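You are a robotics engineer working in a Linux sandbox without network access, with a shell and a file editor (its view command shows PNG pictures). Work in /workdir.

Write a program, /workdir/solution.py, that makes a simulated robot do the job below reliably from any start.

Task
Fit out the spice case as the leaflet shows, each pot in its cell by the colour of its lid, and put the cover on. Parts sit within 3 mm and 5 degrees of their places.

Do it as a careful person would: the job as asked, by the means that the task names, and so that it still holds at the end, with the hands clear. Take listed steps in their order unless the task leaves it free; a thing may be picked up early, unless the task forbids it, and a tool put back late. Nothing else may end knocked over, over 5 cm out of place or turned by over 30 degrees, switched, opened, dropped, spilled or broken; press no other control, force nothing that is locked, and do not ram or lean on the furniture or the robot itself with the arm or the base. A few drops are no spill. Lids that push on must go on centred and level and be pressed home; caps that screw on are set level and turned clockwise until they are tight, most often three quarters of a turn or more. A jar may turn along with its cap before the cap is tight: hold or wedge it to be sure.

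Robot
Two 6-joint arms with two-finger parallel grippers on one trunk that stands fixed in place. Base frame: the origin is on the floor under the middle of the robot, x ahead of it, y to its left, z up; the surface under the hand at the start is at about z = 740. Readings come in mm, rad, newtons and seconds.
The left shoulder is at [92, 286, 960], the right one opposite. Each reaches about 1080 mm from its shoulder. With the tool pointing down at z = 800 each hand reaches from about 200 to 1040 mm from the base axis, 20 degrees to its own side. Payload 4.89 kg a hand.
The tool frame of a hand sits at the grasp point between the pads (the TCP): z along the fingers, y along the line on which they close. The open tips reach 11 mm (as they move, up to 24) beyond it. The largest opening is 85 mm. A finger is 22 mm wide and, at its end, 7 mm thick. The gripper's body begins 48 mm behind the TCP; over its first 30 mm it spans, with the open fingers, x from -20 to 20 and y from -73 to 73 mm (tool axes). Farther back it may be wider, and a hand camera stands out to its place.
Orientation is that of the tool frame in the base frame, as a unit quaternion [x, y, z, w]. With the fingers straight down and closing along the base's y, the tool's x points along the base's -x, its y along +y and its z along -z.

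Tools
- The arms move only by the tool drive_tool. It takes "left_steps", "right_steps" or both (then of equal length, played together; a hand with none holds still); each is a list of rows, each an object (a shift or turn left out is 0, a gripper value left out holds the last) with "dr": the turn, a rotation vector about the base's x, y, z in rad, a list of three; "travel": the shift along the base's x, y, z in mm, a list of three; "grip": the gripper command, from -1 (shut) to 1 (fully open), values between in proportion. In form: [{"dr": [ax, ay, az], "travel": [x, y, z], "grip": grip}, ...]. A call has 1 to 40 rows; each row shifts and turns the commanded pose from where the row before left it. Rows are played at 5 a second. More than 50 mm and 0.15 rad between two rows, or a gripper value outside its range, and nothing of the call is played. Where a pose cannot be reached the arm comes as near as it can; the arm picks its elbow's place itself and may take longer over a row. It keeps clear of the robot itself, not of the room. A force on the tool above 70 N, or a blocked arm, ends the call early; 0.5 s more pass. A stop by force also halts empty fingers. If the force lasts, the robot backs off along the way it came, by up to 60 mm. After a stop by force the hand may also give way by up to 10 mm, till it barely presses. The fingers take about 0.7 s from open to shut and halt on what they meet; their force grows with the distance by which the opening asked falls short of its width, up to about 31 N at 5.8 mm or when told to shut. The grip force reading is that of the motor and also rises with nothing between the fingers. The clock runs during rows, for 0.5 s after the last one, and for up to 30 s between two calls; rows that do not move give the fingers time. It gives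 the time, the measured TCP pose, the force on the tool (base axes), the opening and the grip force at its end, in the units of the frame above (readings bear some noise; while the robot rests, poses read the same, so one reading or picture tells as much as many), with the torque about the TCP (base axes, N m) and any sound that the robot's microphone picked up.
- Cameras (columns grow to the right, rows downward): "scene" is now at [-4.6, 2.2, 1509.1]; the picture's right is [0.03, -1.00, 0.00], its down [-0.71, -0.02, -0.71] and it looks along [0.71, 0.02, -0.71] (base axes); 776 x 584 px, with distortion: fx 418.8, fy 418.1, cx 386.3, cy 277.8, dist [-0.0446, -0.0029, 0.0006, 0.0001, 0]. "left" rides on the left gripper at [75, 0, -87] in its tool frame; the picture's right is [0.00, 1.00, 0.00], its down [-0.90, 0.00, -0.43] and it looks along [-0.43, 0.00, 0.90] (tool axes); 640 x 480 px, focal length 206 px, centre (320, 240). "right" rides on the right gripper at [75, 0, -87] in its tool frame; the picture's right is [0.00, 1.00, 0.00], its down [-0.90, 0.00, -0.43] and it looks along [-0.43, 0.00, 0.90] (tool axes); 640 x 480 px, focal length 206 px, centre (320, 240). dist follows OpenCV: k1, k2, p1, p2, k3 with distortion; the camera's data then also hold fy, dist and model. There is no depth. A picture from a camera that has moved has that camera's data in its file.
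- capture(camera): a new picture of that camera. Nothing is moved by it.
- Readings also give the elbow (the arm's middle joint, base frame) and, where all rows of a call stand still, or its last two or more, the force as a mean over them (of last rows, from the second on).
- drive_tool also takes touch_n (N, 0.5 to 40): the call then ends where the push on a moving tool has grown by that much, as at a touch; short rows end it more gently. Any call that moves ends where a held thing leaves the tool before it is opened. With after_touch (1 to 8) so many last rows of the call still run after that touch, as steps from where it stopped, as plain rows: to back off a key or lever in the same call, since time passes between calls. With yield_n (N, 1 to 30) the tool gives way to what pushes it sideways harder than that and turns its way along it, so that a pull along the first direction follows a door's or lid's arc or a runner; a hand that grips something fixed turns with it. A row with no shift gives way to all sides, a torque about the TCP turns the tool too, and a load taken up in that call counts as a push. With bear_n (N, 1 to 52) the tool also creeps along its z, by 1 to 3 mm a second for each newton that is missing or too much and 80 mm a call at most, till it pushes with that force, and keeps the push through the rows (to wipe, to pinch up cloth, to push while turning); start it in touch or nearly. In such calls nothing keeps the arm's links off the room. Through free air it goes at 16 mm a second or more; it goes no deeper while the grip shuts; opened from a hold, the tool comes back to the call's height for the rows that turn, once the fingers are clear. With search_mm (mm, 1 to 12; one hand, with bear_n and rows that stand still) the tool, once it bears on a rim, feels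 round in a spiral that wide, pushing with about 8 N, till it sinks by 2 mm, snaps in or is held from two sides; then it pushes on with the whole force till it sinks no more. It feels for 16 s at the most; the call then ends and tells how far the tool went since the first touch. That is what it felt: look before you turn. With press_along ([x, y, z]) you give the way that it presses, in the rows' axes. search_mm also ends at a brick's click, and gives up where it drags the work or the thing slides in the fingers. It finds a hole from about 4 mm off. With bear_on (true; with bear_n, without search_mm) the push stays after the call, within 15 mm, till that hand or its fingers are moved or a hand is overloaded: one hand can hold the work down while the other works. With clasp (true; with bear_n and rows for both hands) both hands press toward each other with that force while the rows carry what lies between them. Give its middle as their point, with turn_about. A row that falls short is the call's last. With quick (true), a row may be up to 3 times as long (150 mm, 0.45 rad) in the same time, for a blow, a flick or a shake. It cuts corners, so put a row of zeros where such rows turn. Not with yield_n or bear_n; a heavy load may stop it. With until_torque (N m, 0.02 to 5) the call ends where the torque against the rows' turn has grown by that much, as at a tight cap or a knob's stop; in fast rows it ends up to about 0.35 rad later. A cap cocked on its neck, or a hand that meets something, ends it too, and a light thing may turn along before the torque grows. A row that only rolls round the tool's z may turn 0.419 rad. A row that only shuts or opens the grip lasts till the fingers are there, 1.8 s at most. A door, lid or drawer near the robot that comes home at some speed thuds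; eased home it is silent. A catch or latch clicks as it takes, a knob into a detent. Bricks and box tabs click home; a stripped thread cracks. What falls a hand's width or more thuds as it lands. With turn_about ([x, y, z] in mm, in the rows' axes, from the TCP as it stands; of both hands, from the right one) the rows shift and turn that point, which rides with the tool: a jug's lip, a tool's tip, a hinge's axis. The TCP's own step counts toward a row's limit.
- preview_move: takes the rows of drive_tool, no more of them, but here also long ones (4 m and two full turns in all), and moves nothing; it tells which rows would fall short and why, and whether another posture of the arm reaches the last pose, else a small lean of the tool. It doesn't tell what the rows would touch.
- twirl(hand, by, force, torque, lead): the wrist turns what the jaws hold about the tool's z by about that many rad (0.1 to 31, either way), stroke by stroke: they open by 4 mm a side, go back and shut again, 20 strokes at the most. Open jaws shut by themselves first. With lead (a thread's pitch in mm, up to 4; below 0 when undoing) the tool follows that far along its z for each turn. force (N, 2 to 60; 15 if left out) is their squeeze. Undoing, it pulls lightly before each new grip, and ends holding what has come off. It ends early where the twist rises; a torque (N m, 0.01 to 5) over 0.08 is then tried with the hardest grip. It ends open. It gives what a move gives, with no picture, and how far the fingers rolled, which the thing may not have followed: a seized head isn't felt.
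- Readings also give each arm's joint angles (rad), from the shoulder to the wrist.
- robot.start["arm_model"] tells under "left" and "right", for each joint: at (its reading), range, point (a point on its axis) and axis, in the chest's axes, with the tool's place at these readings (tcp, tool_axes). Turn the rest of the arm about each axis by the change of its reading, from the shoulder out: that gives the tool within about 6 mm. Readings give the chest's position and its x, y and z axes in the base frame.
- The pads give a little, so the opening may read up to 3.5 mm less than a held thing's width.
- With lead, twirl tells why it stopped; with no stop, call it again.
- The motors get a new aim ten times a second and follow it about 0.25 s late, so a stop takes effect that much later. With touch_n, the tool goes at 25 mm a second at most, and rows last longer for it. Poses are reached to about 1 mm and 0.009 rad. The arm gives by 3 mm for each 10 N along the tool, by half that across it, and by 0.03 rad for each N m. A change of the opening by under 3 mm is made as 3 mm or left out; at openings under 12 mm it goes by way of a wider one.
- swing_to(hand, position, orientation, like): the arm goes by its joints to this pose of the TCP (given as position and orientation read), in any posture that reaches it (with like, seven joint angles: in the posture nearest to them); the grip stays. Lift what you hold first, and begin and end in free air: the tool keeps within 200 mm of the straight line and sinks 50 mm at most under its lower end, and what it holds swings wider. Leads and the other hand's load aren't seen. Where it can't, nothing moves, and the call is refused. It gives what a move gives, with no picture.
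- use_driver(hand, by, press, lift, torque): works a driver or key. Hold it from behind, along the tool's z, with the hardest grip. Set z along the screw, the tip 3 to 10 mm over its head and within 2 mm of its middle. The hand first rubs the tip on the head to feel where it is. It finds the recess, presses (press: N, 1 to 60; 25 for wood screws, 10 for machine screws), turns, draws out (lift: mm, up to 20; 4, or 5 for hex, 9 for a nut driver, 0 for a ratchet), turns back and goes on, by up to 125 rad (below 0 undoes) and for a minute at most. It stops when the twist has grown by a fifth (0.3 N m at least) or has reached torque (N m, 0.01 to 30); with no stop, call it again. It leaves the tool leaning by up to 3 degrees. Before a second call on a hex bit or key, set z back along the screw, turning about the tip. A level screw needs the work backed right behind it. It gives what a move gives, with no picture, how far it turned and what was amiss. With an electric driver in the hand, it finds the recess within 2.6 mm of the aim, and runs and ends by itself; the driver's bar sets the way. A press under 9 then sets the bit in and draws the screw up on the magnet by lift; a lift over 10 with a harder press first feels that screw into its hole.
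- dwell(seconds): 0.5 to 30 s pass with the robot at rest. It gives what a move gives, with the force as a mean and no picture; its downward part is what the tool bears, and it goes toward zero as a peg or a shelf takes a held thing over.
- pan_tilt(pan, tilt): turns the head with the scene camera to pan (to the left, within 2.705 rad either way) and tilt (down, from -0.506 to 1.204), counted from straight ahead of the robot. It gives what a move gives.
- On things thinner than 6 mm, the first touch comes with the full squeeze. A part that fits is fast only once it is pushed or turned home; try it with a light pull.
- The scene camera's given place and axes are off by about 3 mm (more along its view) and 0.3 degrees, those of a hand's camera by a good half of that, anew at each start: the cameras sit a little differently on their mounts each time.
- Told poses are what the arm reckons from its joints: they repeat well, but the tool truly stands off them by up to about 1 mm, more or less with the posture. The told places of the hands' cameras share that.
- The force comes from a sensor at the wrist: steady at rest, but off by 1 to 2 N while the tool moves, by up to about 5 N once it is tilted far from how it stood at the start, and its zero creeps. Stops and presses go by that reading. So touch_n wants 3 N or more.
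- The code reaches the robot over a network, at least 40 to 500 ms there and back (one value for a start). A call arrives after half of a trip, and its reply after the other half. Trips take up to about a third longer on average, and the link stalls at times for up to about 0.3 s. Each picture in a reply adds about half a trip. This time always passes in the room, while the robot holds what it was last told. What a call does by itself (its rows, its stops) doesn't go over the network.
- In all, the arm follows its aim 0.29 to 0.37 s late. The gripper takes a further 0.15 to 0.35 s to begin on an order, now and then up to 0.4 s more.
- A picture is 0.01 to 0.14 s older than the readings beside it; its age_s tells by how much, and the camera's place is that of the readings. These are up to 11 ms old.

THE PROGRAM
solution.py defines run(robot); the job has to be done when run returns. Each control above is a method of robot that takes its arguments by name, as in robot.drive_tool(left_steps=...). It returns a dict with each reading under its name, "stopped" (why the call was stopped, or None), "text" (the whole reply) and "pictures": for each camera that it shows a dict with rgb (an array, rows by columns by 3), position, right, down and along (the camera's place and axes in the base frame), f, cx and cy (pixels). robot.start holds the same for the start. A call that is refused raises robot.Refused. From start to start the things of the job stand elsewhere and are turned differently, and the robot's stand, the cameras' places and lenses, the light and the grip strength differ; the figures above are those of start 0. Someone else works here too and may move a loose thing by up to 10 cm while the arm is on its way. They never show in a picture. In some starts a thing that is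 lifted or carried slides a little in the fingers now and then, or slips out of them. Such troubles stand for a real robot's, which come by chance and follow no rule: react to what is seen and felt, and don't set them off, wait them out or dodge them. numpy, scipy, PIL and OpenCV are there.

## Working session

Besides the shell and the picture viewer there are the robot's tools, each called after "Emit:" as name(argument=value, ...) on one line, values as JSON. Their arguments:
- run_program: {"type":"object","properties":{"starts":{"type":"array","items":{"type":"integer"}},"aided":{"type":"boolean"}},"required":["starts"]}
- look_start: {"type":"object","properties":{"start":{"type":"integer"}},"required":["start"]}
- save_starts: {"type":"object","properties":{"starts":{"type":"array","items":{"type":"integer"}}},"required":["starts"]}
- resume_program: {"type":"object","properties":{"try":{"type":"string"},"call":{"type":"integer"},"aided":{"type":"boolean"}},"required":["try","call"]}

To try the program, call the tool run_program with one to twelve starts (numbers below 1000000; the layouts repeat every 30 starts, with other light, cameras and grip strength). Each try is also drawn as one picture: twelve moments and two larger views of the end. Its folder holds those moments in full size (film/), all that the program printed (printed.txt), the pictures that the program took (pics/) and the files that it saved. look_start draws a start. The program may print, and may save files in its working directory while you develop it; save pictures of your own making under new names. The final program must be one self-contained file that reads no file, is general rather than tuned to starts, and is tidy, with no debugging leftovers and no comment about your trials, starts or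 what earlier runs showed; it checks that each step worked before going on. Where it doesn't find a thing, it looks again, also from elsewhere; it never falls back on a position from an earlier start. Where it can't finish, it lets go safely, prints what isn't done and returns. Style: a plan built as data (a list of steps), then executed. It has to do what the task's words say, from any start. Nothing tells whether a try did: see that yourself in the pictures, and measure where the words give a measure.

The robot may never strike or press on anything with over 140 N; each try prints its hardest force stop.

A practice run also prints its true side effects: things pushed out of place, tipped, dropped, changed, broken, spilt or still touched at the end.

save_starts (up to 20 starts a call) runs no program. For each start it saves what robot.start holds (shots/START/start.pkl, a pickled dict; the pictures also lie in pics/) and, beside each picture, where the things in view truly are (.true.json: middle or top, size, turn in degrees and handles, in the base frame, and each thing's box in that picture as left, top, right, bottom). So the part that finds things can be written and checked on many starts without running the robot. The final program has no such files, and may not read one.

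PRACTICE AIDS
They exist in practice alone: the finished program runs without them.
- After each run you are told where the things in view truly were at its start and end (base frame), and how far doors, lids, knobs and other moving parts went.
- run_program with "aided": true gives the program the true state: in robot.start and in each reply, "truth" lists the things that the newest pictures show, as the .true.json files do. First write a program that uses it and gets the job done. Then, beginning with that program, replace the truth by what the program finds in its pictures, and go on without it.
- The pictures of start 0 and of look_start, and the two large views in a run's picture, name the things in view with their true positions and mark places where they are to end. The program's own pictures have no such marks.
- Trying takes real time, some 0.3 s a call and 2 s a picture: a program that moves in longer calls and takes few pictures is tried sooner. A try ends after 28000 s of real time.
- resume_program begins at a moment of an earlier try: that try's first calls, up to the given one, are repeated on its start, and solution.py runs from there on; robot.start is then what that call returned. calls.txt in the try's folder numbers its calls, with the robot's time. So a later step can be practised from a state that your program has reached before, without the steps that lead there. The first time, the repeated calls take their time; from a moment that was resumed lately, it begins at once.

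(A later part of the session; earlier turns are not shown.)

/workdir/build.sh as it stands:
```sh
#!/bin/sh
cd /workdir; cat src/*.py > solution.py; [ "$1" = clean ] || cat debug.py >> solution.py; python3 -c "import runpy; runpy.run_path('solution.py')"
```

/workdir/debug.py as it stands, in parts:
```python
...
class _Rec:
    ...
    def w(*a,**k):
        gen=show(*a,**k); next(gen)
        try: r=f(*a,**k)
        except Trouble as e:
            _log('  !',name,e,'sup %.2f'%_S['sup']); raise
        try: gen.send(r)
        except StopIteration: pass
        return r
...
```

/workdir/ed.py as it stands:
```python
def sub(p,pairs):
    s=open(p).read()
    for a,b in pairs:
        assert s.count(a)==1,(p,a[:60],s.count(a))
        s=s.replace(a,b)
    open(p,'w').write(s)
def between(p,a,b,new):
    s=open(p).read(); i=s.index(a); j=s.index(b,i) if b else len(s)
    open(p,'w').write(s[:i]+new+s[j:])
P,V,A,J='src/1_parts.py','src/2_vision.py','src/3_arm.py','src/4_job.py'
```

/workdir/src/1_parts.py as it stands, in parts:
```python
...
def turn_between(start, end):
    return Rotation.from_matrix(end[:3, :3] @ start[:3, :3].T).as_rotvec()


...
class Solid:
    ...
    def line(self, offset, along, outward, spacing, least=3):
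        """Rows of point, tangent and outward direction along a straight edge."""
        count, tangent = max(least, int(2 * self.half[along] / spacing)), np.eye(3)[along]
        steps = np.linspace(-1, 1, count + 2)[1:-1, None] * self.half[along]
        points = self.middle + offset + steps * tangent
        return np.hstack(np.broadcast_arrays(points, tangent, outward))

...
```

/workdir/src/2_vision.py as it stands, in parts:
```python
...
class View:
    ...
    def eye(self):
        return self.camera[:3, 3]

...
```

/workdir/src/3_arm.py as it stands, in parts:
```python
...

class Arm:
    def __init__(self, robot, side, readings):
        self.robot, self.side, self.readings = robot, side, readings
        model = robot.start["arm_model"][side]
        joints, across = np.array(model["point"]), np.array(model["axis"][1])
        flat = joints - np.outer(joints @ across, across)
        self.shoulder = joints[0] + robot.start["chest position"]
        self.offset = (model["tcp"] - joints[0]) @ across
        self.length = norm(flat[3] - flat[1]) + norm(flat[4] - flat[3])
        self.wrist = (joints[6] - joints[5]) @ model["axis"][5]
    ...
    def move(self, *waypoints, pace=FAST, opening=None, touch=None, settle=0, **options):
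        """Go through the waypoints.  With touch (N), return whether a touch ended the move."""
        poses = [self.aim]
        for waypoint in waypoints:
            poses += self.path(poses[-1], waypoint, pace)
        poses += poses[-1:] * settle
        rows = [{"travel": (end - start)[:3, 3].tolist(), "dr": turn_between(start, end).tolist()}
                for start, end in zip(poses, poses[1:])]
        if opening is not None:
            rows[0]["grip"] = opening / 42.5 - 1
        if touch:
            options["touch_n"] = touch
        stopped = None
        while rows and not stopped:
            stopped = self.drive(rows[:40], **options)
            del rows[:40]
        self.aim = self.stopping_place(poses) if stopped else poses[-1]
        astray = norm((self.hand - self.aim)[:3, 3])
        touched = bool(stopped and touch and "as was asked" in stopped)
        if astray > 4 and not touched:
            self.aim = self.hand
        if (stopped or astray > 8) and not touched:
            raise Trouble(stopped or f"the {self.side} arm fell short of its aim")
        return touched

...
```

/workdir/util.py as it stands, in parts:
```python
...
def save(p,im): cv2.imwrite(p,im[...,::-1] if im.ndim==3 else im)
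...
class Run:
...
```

```bash
cd /workdir; python3 sum.py 23 | grep -v '^   \.\.$' | cut -c1-300; grep -h ' case (\|seat cover\|confirm cover' runs/023*/printed.txt | cut -c1-260
```

```text
== 023_start14
c65 long divider  L
  c Trouble with the long divider: the long divider did not meet the case.  
   .. relay c82 held[-1.2 0.0 0.1|-0.0 3.6] gap-0.1
c103 long divider  R
  c114 TEXT ['stopped in row 10 (right hand): the held thing left the tool; the commanded pose is now the measured one']  
  c Trouble with the long divider: the long divider slipped out of the fingers.  
  c117 TRUTH long divider [648.  19. 758.] -105.0 tilt 0  
c285 red pot  L(tilt -5,0)
  c292 TEXT ['stopped in row 9 (left hand): the held thing left the tool; the commanded pose is now the measured one']  
  c Trouble with the red pot: the red pot slipped out of the fingers.  
  c295 TRUTH paprika pot [872. 265. 761.] 5.0 tilt 90  
  c314 STRAYS red pot [835. 213.] 0.60 (875.46 230.83 761.35 | -87.65 87.5 177.7) [0.6, 0.56, 0.55, 0.34]  
  c320 STRAYS red pot [873. 263.] 0.64 (875.37 230.08 763.22 | -87.52 86.7 177.5) [0.63, 0.61, 0.59, 0.53]  
  c320 FALLEN red pot (872.53 262.86 740.00 | 94.96 0.0 0.0) None  
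c320 red pot  L relay gap-0.3
  c335 TRUTH paprika pot [641.  30. 761.] -90.0 tilt 90  
  c339 STRAYS red pot [641.  24.] 0.75 (606.86 29.13 762.78 | -179.96 87.2 180.0) [0.55, 0.39, 0.38, 0.38]  
   .. L relay gap0.2
  c355 TRUTH paprika pot [ 638. -283.  761.] -1.0 tilt 90  
  c359 STRAYS red pot [ 636. -284.] 0.58 (637.05 -318.64 764.77 | -95.80 85.7 175.6) [0.57, 0.56, 0.54, 0.48]  
c407 yellow pot  R
  c416 TRUTH turmeric pot [878. -97. 864.] -88.0 tilt 0  
   .. c416 held[-0.1 -0.0 -4.0|-0.0 0.3] gap-0.1 seat[-0.5 0.4 1.7|-0.3 -0.0 s0.73]
c427 green pot  R
  c435 TRUTH cardamom pot [ 879. -149.  865.] -124.0 tilt 0  
   .. c435 held[-0.3 -0.0 -3.5|0.0 -0.2] gap-0.2 seat[-0.9 0.5 1.6|-0.2 -0.1 s0.69]
c464 blue pot  R
  c472 TEXT ['stopped in row 10 (right hand): the held thing left the tool; the commanded pose is now the measured one']  
  c Trouble with the blue pot: the blue pot slipped out of the fingers.  
  c475 TRUTH juniper pot [781.  -5. 801.] -147.0 tilt 59  
  c494 STRAYS blue pot [817. -35.] 0.41 (767.65 20.09 782.63 | -59.99 58.7 -0.6) [0.39, 0.38, 0.33, 0.31]  
  c494 FALLEN blue pot (787.51 -13.60 781.83 | -59.29 -31.3 -0.4) None  
c494 blue pot  R(tilt 42,71) relay gap2.0 R
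  c514 TEXT ['stopped in row 9 (right hand): the held thing left the tool; the commanded pose is now the measured one']  
  c Trouble with the blue pot: the blue pot slipped out of the fingers.  
  c517 TRUTH juniper pot [584.  63. 761.] -127.0 tilt 90  
  c536 STRAYS blue pot [633.  35.] 0.70 (611.38 43.19 761.26 | -33.63 87.9 -176.4) [0.64, 0.57, 0.55, 0.14]  
  c542 STRAYS blue pot [586.  63.] 0.69 (611.44 41.18 765.18 | -34.23 84.9 -175.8) [0.68, 0.67]  
  c542 FALLEN blue pot (585.78 61.57 740.00 | 141.53 0.0 0.0) None  
c542 blue pot  L(tilt -30,0) relay gap0.0 R
  c562 TEXT ['stopped in row 8 (right hand): the held thing left the tool; the commanded pose is now the measured one']  
  c Trouble with the blue pot: the blue pot slipped out of the fingers.  
  c565 TRUTH juniper pot [724. 146. 761.] -166.0 tilt 90  
  c584 STRAYS blue pot [738.  93.] 0.76 (731.80 113.03 762.57 | -88.77 87.2 167.5) [0.75, 0.74, 0.73, 0.46]  
  c590 STRAYS blue pot [724. 144.] 0.74 (731.38 112.22 762.93 | -83.18 87.1 173.2) [0.74, 0.74, 0.72, 0.53]  
  c590 FALLEN blue pot (723.60 144.22 740.00 | 103.65 0.0 0.0) None  
c590 blue pot  R relay gap-0.2
  c607 TRUTH juniper pot [645. 209. 761.] 165.0 tilt 90  
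  c611 STRAYS blue pot [644. 209.] 0.68 (635.41 175.64 762.41 | -112.90 88.0 172.9) [0.66, 0.65, 0.64, 0.63]  
c791 cover  R gap0.1 seat[-0.6 -0.6 -0.5|-0.1 0.0 s0.63]
  c The case is fitted out and covered.  
  c813 END real 1362 cpu 146 seated 20 [c813 p216 t1945] EN
== 023_start17
c88 long divider  R(tilt -20,0)
  c100 TEXT ['stopped in row 8 (right hand): the held thing left the tool; the commanded pose is now the measured one']  
  c Trouble with the long divider: the long divider slipped out of the fingers.  
  c103 TRUTH long divider [868. 102. 772.] -110.0 tilt 90  
  c122 STRAYS long divider [881.  97.] 0.64 (885.86 96.51 771.64 | 70.25 0.0 -89.3) [0.64, 0.63, 0.46, 0.45]  
  c122 FALLEN long divider (868.87 102.61 767.86 | 70.25 0.0 0.7) None  
c122 long divider  L
  c128 TEXT hand over  
c282 short divider  R
  c294 TRUTH short divider [ 826. -218.  846.] -5.0 tilt 1  
c410 teal pot  R
  c417 TEXT ['heard: thud', 'stopped in row 7 (right hand): the held thing left the tool; the commanded pose is now the measured one']  
  c Trouble with the teal pot: the teal pot slipped out of the fingers.  
  c420 TRUTH fennel pot [692. 200. 761.] -106.0 tilt 90  
  c439 STRAYS teal pot [662. 176.] 0.62 (659.82 208.26 762.71 | 157.47 87.2 172.5) [0.62, 0.44, 0.43, 0.18]  
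  c439 FALLEN teal pot (691.62 199.71 740.00 | -15.05 0.0 0.0) None  
c632 cover  R c641 held[0.1 0.2 -4.3|4.4 -0.1] c644 held[-0.3 0.0 -0.2|3.3 0.1] gap0.3 seat[-1.5 -0.6 -0.4|0.2 -0.1 s0.88]
  c The case is fitted out and covered.  
  c652 END real 1000 cpu 86 seated 20 [c652 p160 t1373] EN
== 023_start19
c35 long divider  R(tilt -15,0) catch3+ c67 held[1.5 0.1 -0.2|-0.1 -2.2] gap-0.0 seat[-0.8 -0.1 0.6|0.3 -0.0 s0.99]
c506 tube  R gap2.3 seat[-0.6 0.5 1.5|0.3 -0.0 s0.95]
c530 cover  R c538 held[-3.4 -0.1 2.1|-0.8 0.1] gap-1.0 seat[-0.2 -0.8 -0.9|0.2 0.3 s0.68]
  c The case is fitted out and covered.  
  c552 END real 825 cpu 68 seated 20 [c552 p133 t1030] EN
== 023_start3
c384 purple pot  R(tilt -5,0) c392 held[0.6 -0.1 -4.5|0.0 -0.3] gap0.1 seat[0.4 -0.5 1.7|-0.2 0.0 s0.78]
c523 cover  R gap-0.2 seat[-2.6 -0.5 -0.6|-0.1 0.1 s0.84]
  c The case is fitted out and covered.  
  c544 END real 896 cpu 49 seated 20 [c544 p129 t1216] EN
[c20 p9 t55] case (804.91 -73.23 739.85 | -89.19 -0.0 0.0) table (927.13 -43.93 740.00 | 90.00 0.0 0.0) [642.5 370. ] mounts [array([ 0.22, -0.42,  2.92, -0.64,  1.04,  2.33]), array([-0.11,  0.74,  0.44, -1.76, -1.9 , -1.9 ])] [ 0.9   0.68 -1.17]
[c794 p213 t1900]   confirm cover (941.33 -363.86 739.89 | -92.67 -0.0 0.0) moved (-0.32 1.13 0.08 | -0.02 0.0 0.0) [0.4]
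[c812 p216 t1940]   seat cover True (-0.62 -0.63 -0.54 | 0.14 -0.1 0.0) sup 0.63 looks 1
[c20 p9 t51] case (811.21 -164.51 739.65 | -94.19 0.0 -0.0) table (874.20 -101.79 740.00 | 89.57 0.0 0.0) [651.21 372.55] mounts [array([-1.44,  0.15, -0.89, -2.87, -1.04,  0.68]), array([ 0.15, -2.46, -0.15, -2.31,  2.74,  1.02])] [-8.46 -1.19  1.71]
[c635 p157 t1337]   confirm cover (875.71 -456.65 739.91 | -72.69 -0.0 0.0) moved (-0.29 1.85 -0.08 | -0.17 0.0 -0.0) [0.41]
[c651 p160 t1368]   seat cover True (-1.46 -0.58 -0.44 | 0.11 0.2 -0.1) sup 0.88 looks 1
[c20 p9 t49] case (777.57 -139.93 739.76 | -97.18 -0.0 -0.0) table (833.69 -92.12 740.00 | 90.00 0.0 0.0) [642.5 370. ] mounts [array([-2.1 , -0.28,  1.12, -1.99,  0.83,  4.92]), array([ 0.65,  1.1 ,  0.98, -2.88, -1.62,  0.45])] [ 0.81  4.99 -4.87]
[c532 p130 t993]   confirm cover (792.92 -432.98 737.20 | -58.44 0.0 0.0) moved (2.60 2.56 -1.88 | -0.08 0.0 -0.0) [0.34]
[c551 p133 t1026]   seat cover True (-0.22 -0.80 -0.86 | 0.07 0.2 0.3) sup 0.68 looks 1
[c20 p9 t55] case (778.81 -139.56 739.76 | -100.24 0.0 -0.0) table (871.18 -97.35 740.00 | 90.00 0.0 0.0) [645.  367.5] mounts [array([-0.58,  2.25, -1.91, -4.78, -0.82, -0.21]), array([ 0.42, -0.01,  1.81, -2.29,  0.64,  3.38])] [-1.69 -2.    1.53]
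[c526 p126 t1175]   confirm cover (835.22 -459.58 739.28 | -42.40 -0.0 0.0) moved (1.15 1.32 -0.78 | -0.00 0.0 -0.0) [0.54]
[c543 p129 t1211]   seat cover True (-2.56 -0.51 -0.59 | 0.14 -0.1 0.1) sup 0.84 looks 1
```

```bash
cd /workdir && awk '/^\[c(6[5-9]|7[0-9]|8[0-9]) /' runs/023_start14/printed.txt | cut -c1-200; cat util.py t4.py; ls runs/023_start14/pics | wc -l; df -h /workdir | tail -1
```

```text
[c65 p25 t161]   case change (0.06 0.13 0.02 | -0.03 -0.0 0.0) sup 0.87 True
[c65 p25 t161]   seat long divider True (-0.04 0.09 0.28 | 0.13 0.0 -0.0) sup 0.98 looks 1
[c65 p25 t161] STEP long divider (0.00 -5.50 8.00 | 0.00 0.0 0.0)
[c69 p27 t168]   confirm long divider (940.89 273.75 758.10 | 95.09 0.0 0.0) moved (0.84 -0.29 -0.12 | -0.28 -0.0 0.0) [0.36, 0.12]
[c69 p27 t168]   evidence flip -0.20
[c69 p27 t168]   pick left cost 4.1 (0.00 0.00 38.00 | 0.00 0.0 0.0) 180 0
[c71 p28 t172]   confirm long divider (941.15 273.87 757.93 | -84.95 0.0 -0.0) moved (-0.10 0.27 -0.18 | -0.04 0.0 0.0) [0.51]
[c74 p28 t179]   picked True 8.2 32.2
[c77 p29 t189]   held change (-0.09 0.04 0.21 | -0.18 0.2 -0.0) sup 0.87 0.95 8.2 at (799.01 -69.48 836.09 | -89.09 0.2 -0.2)
[c77 p29 t189]   case change (-0.15 -0.15 0.01 | -0.01 -0.0 0.0) sup 0.93 True
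[c79 p29 t194]   ! square_up the long divider did not meet the case sup 0.93
[c79 p29 t194]   ! carry_out the long divider did not meet the case sup 0.93
[c79 p29 t194]   set down (639.13 16.07 740.00 | -105.00 0.0 0.0)
[c82 p30 t201]   held change (-1.16 0.04 0.15 | -0.03 3.6 -0.0) sup 0.54 0.89 8.2 at (639.46 20.29 836.11 | -105.04 3.4 0.2)
[c85 p30 t210]   lowered () (-2.61 -0.88 -0.12 | -0.09 -0.2 -0.0) [-1.05  0.44  1.6 ] [-0.07 -0.2   0.  ]
import numpy as np, cv2, pickle, json
def load(s): return pickle.load(open(f'/workdir/shots/{s}/start.pkl','rb'))
def project(c,P):
    P=np.asarray(P,float); d=P-np.asarray(c['position'])
    z=d@np.asarray(c['along']); x=d@np.asarray(c['right'])/z; y=d@np.asarray(c['down'])/z
    if c.get('dist') is not None:
        k1,k2,p1,p2,k3=c['dist']; r=x*x+y*y; k=1+k1*r+k2*r*r+k3*r**3
        x,y=x*k+2*p1*x*y+p2*(r+2*x*x), y*k+p1*(r+2*y*y)+2*p2*x*y
    return np.stack([c['cx']+c['f']*x,c['cy']+c.get('fy',c['f'])*y],-1)
def ortho(c,z,x0,x1,y0,y1,res):
    xs=np.arange(x1,x0,-res); ys=np.arange(y1,y0,-res)
    X,Y=np.meshgrid(xs,ys,indexing='ij')
    uv=project(c,np.stack([X,Y,np.full_like(X,z)],-1)).astype(np.float32)
    return cv2.remap(c['rgb'],uv[...,0],uv[...,1],cv2.INTER_CUBIC)
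def truth(s):
    seen={}
    for c in ('scene','left','right'):
        for t in json.load(open(f'/workdir/shots/{s}/pics/000_{c}.true.json'))['things']:
            seen[(t['name'],tuple(t.get('centre',[])))]=t
    return list(seen.values())
def save(p,im): cv2.imwrite(p,im[...,::-1] if im.ndim==3 else im)
def loadpic(p):
    c=json.load(open(p.replace('.png','.json')))
    c={k:(np.array(v) if isinstance(v,list) else v) for k,v in c.items()}
    c['rgb']=cv2.imread(p)[...,::-1].copy(); return c
def plane(c,o,u,v,u0,u1,v0,v1,k=6,gamma=0.65,grid=10):
    """rectify to plane o+a*u+b*v, a to the right, b up; tick marks"""
    A,Bv=np.meshgrid(np.arange(u0,u1,1/k),np.arange(v1,v0,-1/k))
    P=np.asarray(o,float)+A[...,None]*np.asarray(u)+Bv[...,None]*np.asarray(v)
    uv=project(c,P).astype(np.float32)
    im=cv2.remap(c['rgb'],uv[...,0],uv[...,1],cv2.INTER_CUBIC)
    im=(255*(im/255.)**gamma).astype(np.uint8)
    for a in range(int(np.ceil(u0/grid))*grid,int(u1),grid):
        for b in range(int(np.ceil(v0/grid))*grid,int(v1),grid):
            cv2.circle(im,(int((a-u0)*k),int((v1-b)*k)),1,(0,255,255),-1)
        if a%(2*grid)==0: cv2.putText(im,str(a),(int((a-u0)*k)-8,12),0,0.4,(0,0,255),1)
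    for b in range(int(np.ceil(v0/grid))*grid,int(v1),grid): cv2.putText(im,str(b),(0,int((v1-b)*k)+4),0,0.4,(0,0,255),1)
    return im
def ax(d): return np.array([np.cos(np.radians(d)),np.sin(np.radians(d)),0])
Z=np.array([0,0,1.])
def lib():
    import types,glob,sys
    m=types.ModuleType('sol'); sys.modules['sol']=m
    src=''.join(open(f).read() for f in sorted(glob.glob('/workdir/src/*.py')))
    open('/tmp/sol.py','w').write(src)
    exec(compile(src,'/tmp/sol.py','exec'),m.__dict__); return m
def draw(S,view,things,k=2,others=None,label=False):
    im=cv2.resize(np.clip(view.rgb*np.array([140,155,130]),0,255).astype(np.uint8),None,fx=k,fy=k,interpolation=cv2.INTER_CUBIC)
    for t in things:
        if t.pose is None: continue
        P,_,_=S.visible_edges(view,t,things if others is None else others)
        for p in (view.project(P)+0.5)*k-0.5:
            cv2.circle(im,(int(round(p[0])),int(round(p[1]))),0 if k<3 else 1,(255,0,255) if t.shape.kind!='pot' else (0,255,255),-1)
        if label and len(P): cv2.putText(im,t.name[:6],tuple(int(a) for a in view.project(P).mean(0)*k),0,0.35,(255,255,255),1)
    return im

def put_state(S,b,st):
    ts=[b.case]+b.parts
    for t,(p,f,h) in zip(ts,st['things']): t.pose,t.fitted,t.inspected=p,f,h
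    for a,(m,h,g,aim,*fg) in zip(b.arms,st['arms']): a.first_grip=fg[0] if fg else g; a.mount[:]=m; a.held=None if h is None else ts[h]; a.grip=g; a.aim=aim
    for t,f in zip(ts[1:],st.get('stray',[0]*21)[1:]): t.shape=b.shapes[t.name].stray if f else b.shapes[t.name]
    b.table=S.table_top(*st['table']); b.head_mount[:]=st['head']
class Run:
    def __init__(s,n):
        import glob
        n,_,st=str(n).partition(':'); s.dir=glob.glob('/workdir/runs/%03d_start%s'%(int(n),st or '*'))[0]; s.L=pickle.load(open(s.dir+'/calls.pkl','rb'))
        files=[f for f in sorted(glob.glob(s.dir+'/pics/*.png'),key=lambda f:int(f.split('/')[-1].split('_')[0])) if '/000_' not in f]
        s.pic=dict(zip([i for i,e in enumerate(s.L) if i and e[2]['pictures']],files))
    def replay(s,b,call):
        for a in b.arms: a.camera_poses=[]
        for e in s.L[1:call]:
            b.arms[0].readings.update(e[2])
            for a in b.arms:
                a.hand=a.read_hand(); p=e[2]['pictures'].get(a.side)
                if p:
                    M=np.eye(4);M[:3]=np.array([p[k] for k in('right','down','along','position')]).T; a.note_camera(M)
    def bench(s,S,call):
        """bench as it was before the call, and the view that the call returned"""
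        class R: start=dict(s.L[0][2]); Refused=Exception
        P=S.build_plan(); P=P if len(s.L[call][3]["things"])>20 else [P[i] for i in (0,6,16,18,19)]; b=S.Bench(R,P); put_state(S,b,s.L[call][3])
        s.replay(b,call)
        for i,a in enumerate(b.arms):
            if a.held and len(s.L[call][3]['arms'][i])<5:
                k=call
                while s.L[k][3]['arms'][i][1] is not None: k-=1
                a.first_grip=s.L[k+1][3]['arms'][i][2]
        if call not in s.pic: return b,None,None
        cam=s.L[call][1]['camera']; arm={'left':b.arms[0],'right':b.arms[1],'scene':None}[cam]
        R.capture=lambda camera: {'pictures':{camera:loadpic(s.pic[call])}}
        return b,arm,b.look(arm)

def _p(T):
    from scipy.spatial.transform import Rotation
    if T is None: return 'None'
    e=Rotation.from_matrix(T[:3,:3]).as_euler('ZYX',degrees=True)
    return '(%.2f %.2f %.2f | %.2f %.1f %.1f)'%(*T[:3,3],*e)
np.set_printoptions(precision=2,suppress=True,linewidth=200)
import util,sys,numpy as np
S=util.lib()
R=util.Run(sys.argv[1]); ims=[]
for c in sys.argv[2:]:
    c=int(c); b,arm,v=R.bench(S,c)
    if c+1<len(R.L): util.put_state(S,b,R.L[c+1][3])
    ims.append(util.draw(S,v,b.things,k=2)[:800,160:1120] if len(sys.argv)>3 else util.draw(S,v,b.things,k=2))
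if len(ims)>2 and len(ims)%2: ims.append(ims[0]*0)
util.save('/tmp/m.png',np.vstack([np.hstack(ims[i:i+2]) for i in range(0,len(ims),2)]))
438
/dev/vda        252G  2.1G   80G   3% /
```

```bash
cd /workdir && python3 - <<'E'
import util,numpy as np
R=util.Run('23:14')
for c in range(77,81):
    n,kw,r,st=R.L[c]
    print(c,n,{k:(len(v) if isinstance(v,list) else v) for k,v in kw.items()},r.get('left_position'),r.get('left_wrist_force'),r.get('left_moment'),r.get('stopped'))
import glob
# all square-up presses
for d in sorted(glob.glob('runs/023*')):
    R=util.Run('23:'+d.split('start')[1]); out=[]
    for c,(n,kw,r,st) in enumerate(R.L[1:],1):
        if kw.get('touch_n')==9:
            s='left' if 'left_steps' in kw else 'right'; a=st['arms'][s=='right']
            from scipy.spatial.transform import Rotation
            T=np.eye(4);T[:3,:3]=Rotation.from_quat(r[s+'_orientation']).as_matrix();T[:3,3]=r[s+'_position']
            z=(T@np.diag([-1,1,-1,1])@a[2])[2,3]-784
            out.append('%.1f/%.1f%s'%(z,r[s+'_wrist_force'][2]-R.L[c-1][2][s+'_wrist_force'][2],'' if r['stopped'] else '!'))
    print(d,out)
E
```

```text
77 capture {'camera': 'left'} None None None None
78 drive_tool {'left_steps': 2} [809.4, -67.1, 854.2] [0.4, 0.6, -0.6] [-0.1, 0.04, 0.01] None
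79 drive_tool {'left_steps': 14, 'touch_n': 9} [809.1, -67.4, 814.4] [-0.2, -1.1, 3.2] [0.23, -0.07, -0.03] None
80 drive_tool {'left_steps': 9} [809.3, -67.0, 872.5] [-0.2, 0.0, 0.2] [0.0, -0.06, -0.03] None
runs/023_start14 ['0.1/1.1', '-7.6/3.8!', '0.3/2.9', '0.1/1.0', '-0.2/1.7', '3.9/1.8', '0.0/0.9']
runs/023_start17 ['0.3/1.2', '0.4/0.9', '4.1/1.8', '0.3/1.0', '0.4/1.3', '3.9/1.6', '-0.4/0.9', '8.1/1.0']
runs/023_start19 ['0.4/1.3', '0.2/0.5', '-0.2/1.4', '-0.1/1.8', '0.1/1.3', '-0.7/0.9', '0.3/1.2', '0.1/1.3', '-0.7/1.8']
runs/023_start3 ['-0.4/2.0', '0.1/1.6', '0.1/1.6', '-0.5/1.0', '-1.5/1.9', '-0.2/0.8', '-0.5/0.4']
```

```bash
cd /workdir && python3 - <<'E'
import util,numpy as np
R=util.Run('23:14')
for c in range(62,92):
    n,kw,r,st=R.L[c]
    if n=='capture' or 'left_steps' not in kw: continue
    aim=R.L[c+1][3]['arms'][0][3]
    print(c,len(kw['left_steps']),kw.get('touch_n'),np.array(r['left_position']),np.array(r['left_position'])-aim[:3,3],np.array(r['left_joint angles']),r.get('stopped'))
print(R.L[76][2]['text'])
E
```

```text
62 10 6 [852.3 -67.3 788.9] [0.44 1.43 0.  ] [ 0.34  1.26  0.    0.51  1.86  1.33 -1.19] stopped in row 10 (left hand): the force on the tool changed by as much as was asked; the commanded pose now lies on the row's line, as far along as the tool got
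63 1 None [852.3 -67.3 788.9] [0.44 1.43 0.  ] [ 0.34  1.26  0.    0.51  1.86  1.33 -1.19] None
64 8 None [852.5 -67.1 864.9] [ 0.64  1.63 -0.1 ] [ 0.34  1.21  0.    0.42  1.72  1.33 -1.19] None
66 16 None [891.6 270.8 864.6] [ 0.7   2.59 -0.4 ] [0.02 0.98 0.   0.83 1.81 1.57 0.11] None
68 4 None [941.1 274.9 864.8] [ 0.42  2.01 -0.2 ] [0.01 1.17 0.   0.45 1.62 1.57 0.11] None
70 15 None [941.2 276.6 865. ] [0.31 2.85 0.  ] [ 0.01  1.17  0.    0.45  1.62  1.57 -1.47] None
72 3 None [941.1 276.4 839.8] [-0.05  2.53 -0.2 ] [ 0.01  1.18  0.    0.49  1.67  1.57 -1.47] None
73 9 5 [941.2 276.4 796. ] [0.05 2.53 0.07] [ 0.01  1.21  0.    0.55  1.75  1.57 -1.47] None
74 1 None [941.2 276.4 796.1] [0.05 2.53 0.17] [ 0.01  1.21  0.    0.55  1.75  1.57 -1.47] None
75 9 None [941.3 276.2 874.1] [0.15 2.33 0.11] [ 0.01  1.17  0.    0.43  1.59  1.57 -1.47] None
76 28 None [799.2 -67.2 874.1] [-0.16  3.59 -0.07] [ 0.43  1.13  0.    0.5   1.63  1.57 -1.12] None
78 2 None [809.4 -67.1 854.2] [0.24 3.36 0.25] [ 0.43  1.18  0.    0.46  1.63  1.57 -1.13] None
79 14 9 [809.1 -67.4 814.4] [-0.06  3.06  1.52] [ 0.43  1.2   0.    0.51  1.71  1.57 -1.13] None
80 9 None [809.3 -67.  872.5] [0.14 3.46 0.06] [ 0.43  1.17  0.    0.42  1.6   1.57 -1.13] None
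81 13 None [639.6  21.9 874.1] [-0.14  3.35  0.15] [ 0.41  0.62  0.    1.46  2.08  1.56 -1.42] None
83 1 None [639.7  22.2 869.1] [-0.3   2.49  0.46] [ 0.39  0.62  0.    1.48  2.1   1.5  -1.44] None
84 17 4 [639.9  22.7 785.6] [-0.1   2.99 -0.04] [ 0.39  0.73  0.    1.54  2.27  1.51 -1.44] None
85 5 6 [639.9  22.6 777.5] [-0.1   2.89  0.  ] [ 0.38  0.74  0.    1.54  2.29  1.5  -1.45] stopped in row 5 (left hand): the force on the tool changed by as much as was asked; the commanded pose now lies on the row's line, as far along as the tool got
86 1 None [639.9  22.5 777.6] [-0.1   2.79  0.1 ] [ 0.39  0.74  0.    1.54  2.29  1.5  -1.45] None
87 9 None [639.7  22.5 865.7] [-0.3  2.8  0.7] [ 0.39  0.62  0.    1.49  2.11  1.5  -1.45] None
88 17 None [ 329.1  507.1 1000.4] [-0.9  3.1  0.4] [-0.81 -0.59  0.    2.34  1.75  1.57 -0.81] None
89 14 None [ 669.8  108.7 1029.7] [-0.66  2.63 -0.3 ] [0.29 0.39 0.   1.43 1.96 1.61 0.29] None
91 8 None [ 840.   299.6 1030.2] [-0.46  3.53  0.2 ] [-0.02  0.64  0.    1.04  1.82  1.57 -0.01] None
clock: 188.6
left_position: [799.2, -67.2, 874.1]
left_orientation: [0.7, 0.714, -0.001, -0.001]
left_wrist_force: [0.0, 0.0, 0.0]
left_mean force: [0.15, 0.04, 0.12]
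left_moment: [0.0, -0.02, -0.03]
left_grip_width: 8.2
left_grip_force: 32.9
left_joint angles: [0.431, 1.129, 0.0, 0.504, 1.632, 1.569, -1.121]
left_elbow: [406.0, 253.1, 1141.0]
right_position: [329.5, -504.1, 1000.2]
right_orientation: [0.0, 1.0, 0.002, 0.001]
right_wrist_force: [0.2, -0.1, 0.0]
right_mean force: [0.19, 0.01, 0.01]
right_moment: [0.0, 0.02, -0.02]
right_grip_width: 85.0
right_grip_force: 0.1
right_joint angles: [-0.801, -0.593, 0.0, 2.344, 1.749, 1.567, -0.801]
right_elbow: [-100.0, -245.1, 1313.1]
left joints allow a turn about the tool's z of: [1.92, -4.189]
chest position: [-0.1, 0.0, 960.0]
chest axes: [[1.0, 0.0, 0.0], [0.0, 1.0, 0.0], [0.0, 0.0, 1.0]]
head pan, tilt: [0.023, 0.808]
```

```bash
cd /workdir && cat > t23.py <<'E'
import util,numpy as np,sys,cv2
from scipy.spatial.transform import Rotation
ims=[]
for rn in sys.argv[1:]:
  R=util.Run(rn); row=[]
  for i,s in enumerate(('left','right')):
    im=np.full((200,820,3),255,np.uint8)
    for v in range(-4,5): cv2.line(im,(0,100-v*22),(820,100-v*22),(0,0,0) if v==0 else (220,220,220))
    for c in range(1,len(R.L)-1):
        n,kw,r,st=R.L[c]
        if s+'_steps' not in kw: continue
        aim=R.L[c+1][3]['arms'][i][3]
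        d=np.array(r[s+'_position'])-aim[:3,3]
        for k,col in enumerate(((255,0,0),(0,160,0),(0,0,255))): cv2.circle(im,(c,int(100-22*np.clip(d[k],-4.4,4.4))),1,col,-1)
    cv2.putText(im,rn+s,(700,15),0,0.5,(0,0,0)); row.append(im)
  ims.append(np.hstack(row))
util.save('/tmp/m.png',np.vstack(ims))
E
rm -f /tmp/m.png; python3 t23.py 23:14 23:17 23:19 23:3
```

```text
Traceback (most recent call last):
  File "/workdir/t23.py", line 12, in <module>
    aim=R.L[c+1][3]['arms'][i][3]
        ~~~~~~~~~~~^^^^^^^^
TypeError: 'NoneType' object is not subscriptable
```

View /tmp/m.png

```text
The path /tmp/m.png does not exist. Please provide a valid path.
```

```bash
cd /workdir && sed -i 's/range(1,len(R.L)-1)/range(3,len(R.L)-1)/' t23.py; rm -f /tmp/m.png; python3 t23.py 23:14 23:17 23:19 23:3
```

```text
(no output)
```

View /tmp/m.png

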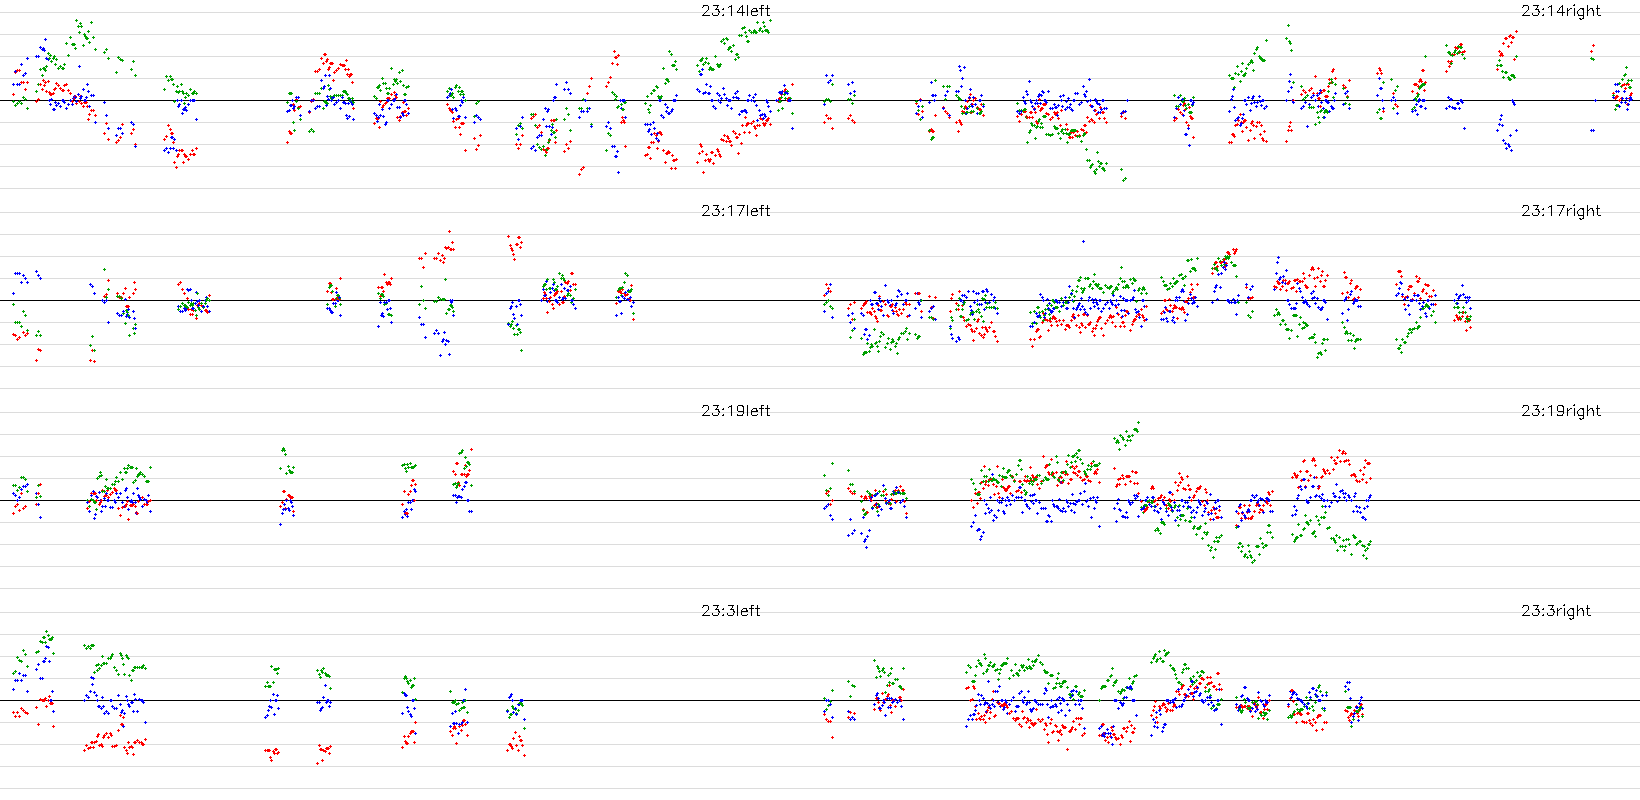

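```bash
cd /workdir && cat > t24.py <<'E'
import util,numpy as np,sys
from scipy.spatial.transform import Rotation
X={};Y=[];XR={};YR=[];N=[]
for rn in sys.argv[1:]:
  R=util.Run(rn)
  for i,s in enumerate(('left','right')):
    last=None
    for c in range(3,len(R.L)-1):
        n,kw,r,st=R.L[c]
        if s+'_steps' not in kw: continue
        aim=R.L[c+1][3]['arms'][i][3]
        d=np.array(r[s+'_position'])-aim[:3,3]
        H=Rotation.from_quat(r[s+'_orientation']).as_matrix()@np.diag([-1,1,-1])
        dr=Rotation.from_matrix(H@aim[:3,:3].T).as_rotvec()
        if r['stopped'] or np.linalg.norm(d)<1e-6 or np.linalg.norm(d)>5: last=None; continue
        T=np.array([w.get('travel',[0,0,0]) for w in kw[s+'_steps']],float); Q=np.array([w.get('dr',[0,0,0]) for w in kw[s+'_steps']],float)
        if last is not None:
            Y.append(d-last[0]); YR.append(dr-last[1]); N.append(len(T))
            for k in (0,1,2): X.setdefault('round%d'%k,[]).append((T.round(k)-T).sum(0))
            X.setdefault('sum',[]).append(T.sum(0)); X.setdefault('last',[]).append(last[0]); X.setdefault('sign',[]).append(np.tanh(T.sum(0)/5))
            for k in (2,3,4): XR.setdefault('round%d'%k,[]).append((Q.round(k)-Q).sum(0))
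            XR.setdefault('last',[]).append(last[1])
        last=d,dr
Y=np.array(Y);YR=np.array(YR);N=np.array(N)
for nm,(x,y) in (('pos',(X,Y)),('rot',(XR,YR))):
  print(nm,y.std(0)*(1 if nm=='pos' else 1e3))
  for k,v in x.items():
    v=np.array(v); print('  ',k,'corr',np.array([np.corrcoef(v[:,j],y[:,j])[0,1] for j in range(3)]),'slope',(v*y).sum(0)/(v*v).sum(0),'sd',v.std(0)*(1 if nm=='pos' else 1e3))
for a,b in ((1,1),(2,5),(6,12),(13,40)): print(a,b,Y[(N>=a)&(N<=b)].std(0))
E
python3 t24.py 23:14 23:17 23:19 23:3; sed -n 76,77p runs/023_start14/calls.txt | cut -c1-400
```

```text
pos [0.38 0.38 0.44]
   round0 corr [-0.06  0.04  0.05] slope [-0.01  0.01  0.01] sd [1.97 1.93 1.88]
   round1 corr [0.49 0.52 0.51] slope [0.95 0.97 1.06] sd [0.2  0.2  0.21]
   round2 corr [-0.02  0.11  0.03] slope [-0.31  1.97  0.47] sd [0.02 0.02 0.02]
   sum corr [-0.03 -0.08 -0.22] slope [-0. -0. -0.] sd [141.13 166.82  51.88]
   last corr [-0.12 -0.1  -0.25] slope [-0.04 -0.03 -0.15] sd [1.15 1.32 0.65]
   sign corr [-0.01 -0.06 -0.22] slope [-0.   -0.04 -0.12] sd [0.55 0.53 0.73]
rot [2.4  2.44 2.08]
   round2 corr [0.04 0.03 0.06] slope [0.02 0.01 0.01] sd [ 4.78  7.4  20.44]
   round3 corr [-0.01  0.08 -0.09] slope [-0.07  0.22 -0.09] sd [0.54 0.84 2.26]
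   round4 corr [ 0.02 -0.03  0.04] slope [ 0.83 -0.93  0.46] sd [0.06 0.08 0.2 ]
   last corr [-0.29 -0.33 -0.16] slope [-0.18 -0.22 -0.06] sd [3.85 3.56 5.88]
1 1 [0.23 0.24 0.26]
2 5 [0.36 0.37 0.37]
6 12 [0.34 0.3  0.47]
13 40 [0.52 0.53 0.51]
76 188.6 s drive_tool
77 188.9 s capture
```

```bash
cd /workdir && python3 - <<'E'
s=open('t24.py').read()
s=s.replace("            XR.setdefault('last'","            for k in (1,2): XR.setdefault('deg%d'%k,[]).append((np.radians(np.degrees(Q).round(k))-Q).sum(0))\n            XR.setdefault('last'")
open('t24.py','w').write(s)
E
python3 t24.py 23:14 23:17 23:19 23:3 | grep deg
```

```text
   deg1 corr [-0.03  0.12 -0.02] slope [-0.08  0.26 -0.01] sd [0.81 1.13 3.58]
   deg2 corr [0.05 0.03 0.16] slope [1.16 0.57 1.01] sd [0.1  0.12 0.33]
```

```bash
cd /workdir && python3 - <<'E'
from ed import *
sub(A,[("""        rows = [{"travel": (end - start)[:3, 3].tolist(), "dr": turn_between(start, end).tolist()}
                for start, end in zip(poses, poses[1:])]
""","""        rows = rows_through(poses)
"""),
("""class Arm:
""",'''def rows_through(poses):
    """Rows from pose to pose, in the robot's steps of 0.1 mm and 0.01 degrees so that no
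    remainders add up."""
    turns = [np.zeros(3)] + [turn_between(start, end) for start, end in zip(poses, poses[1:])]
    turns = np.radians(np.diff(np.degrees(np.cumsum(turns, 0)).round(2), axis=0))
    shifts = np.diff(np.array(poses)[:, :3, 3].round(1), axis=0)
    return [{"travel": shift, "dr": turn} for shift, turn in zip(shifts.tolist(), turns.tolist())]


class Arm:
''')])
E
./build.sh; rm -f /tmp/m.png; python3 t4.py 23:19 532 538
```

```text
(no output)
```

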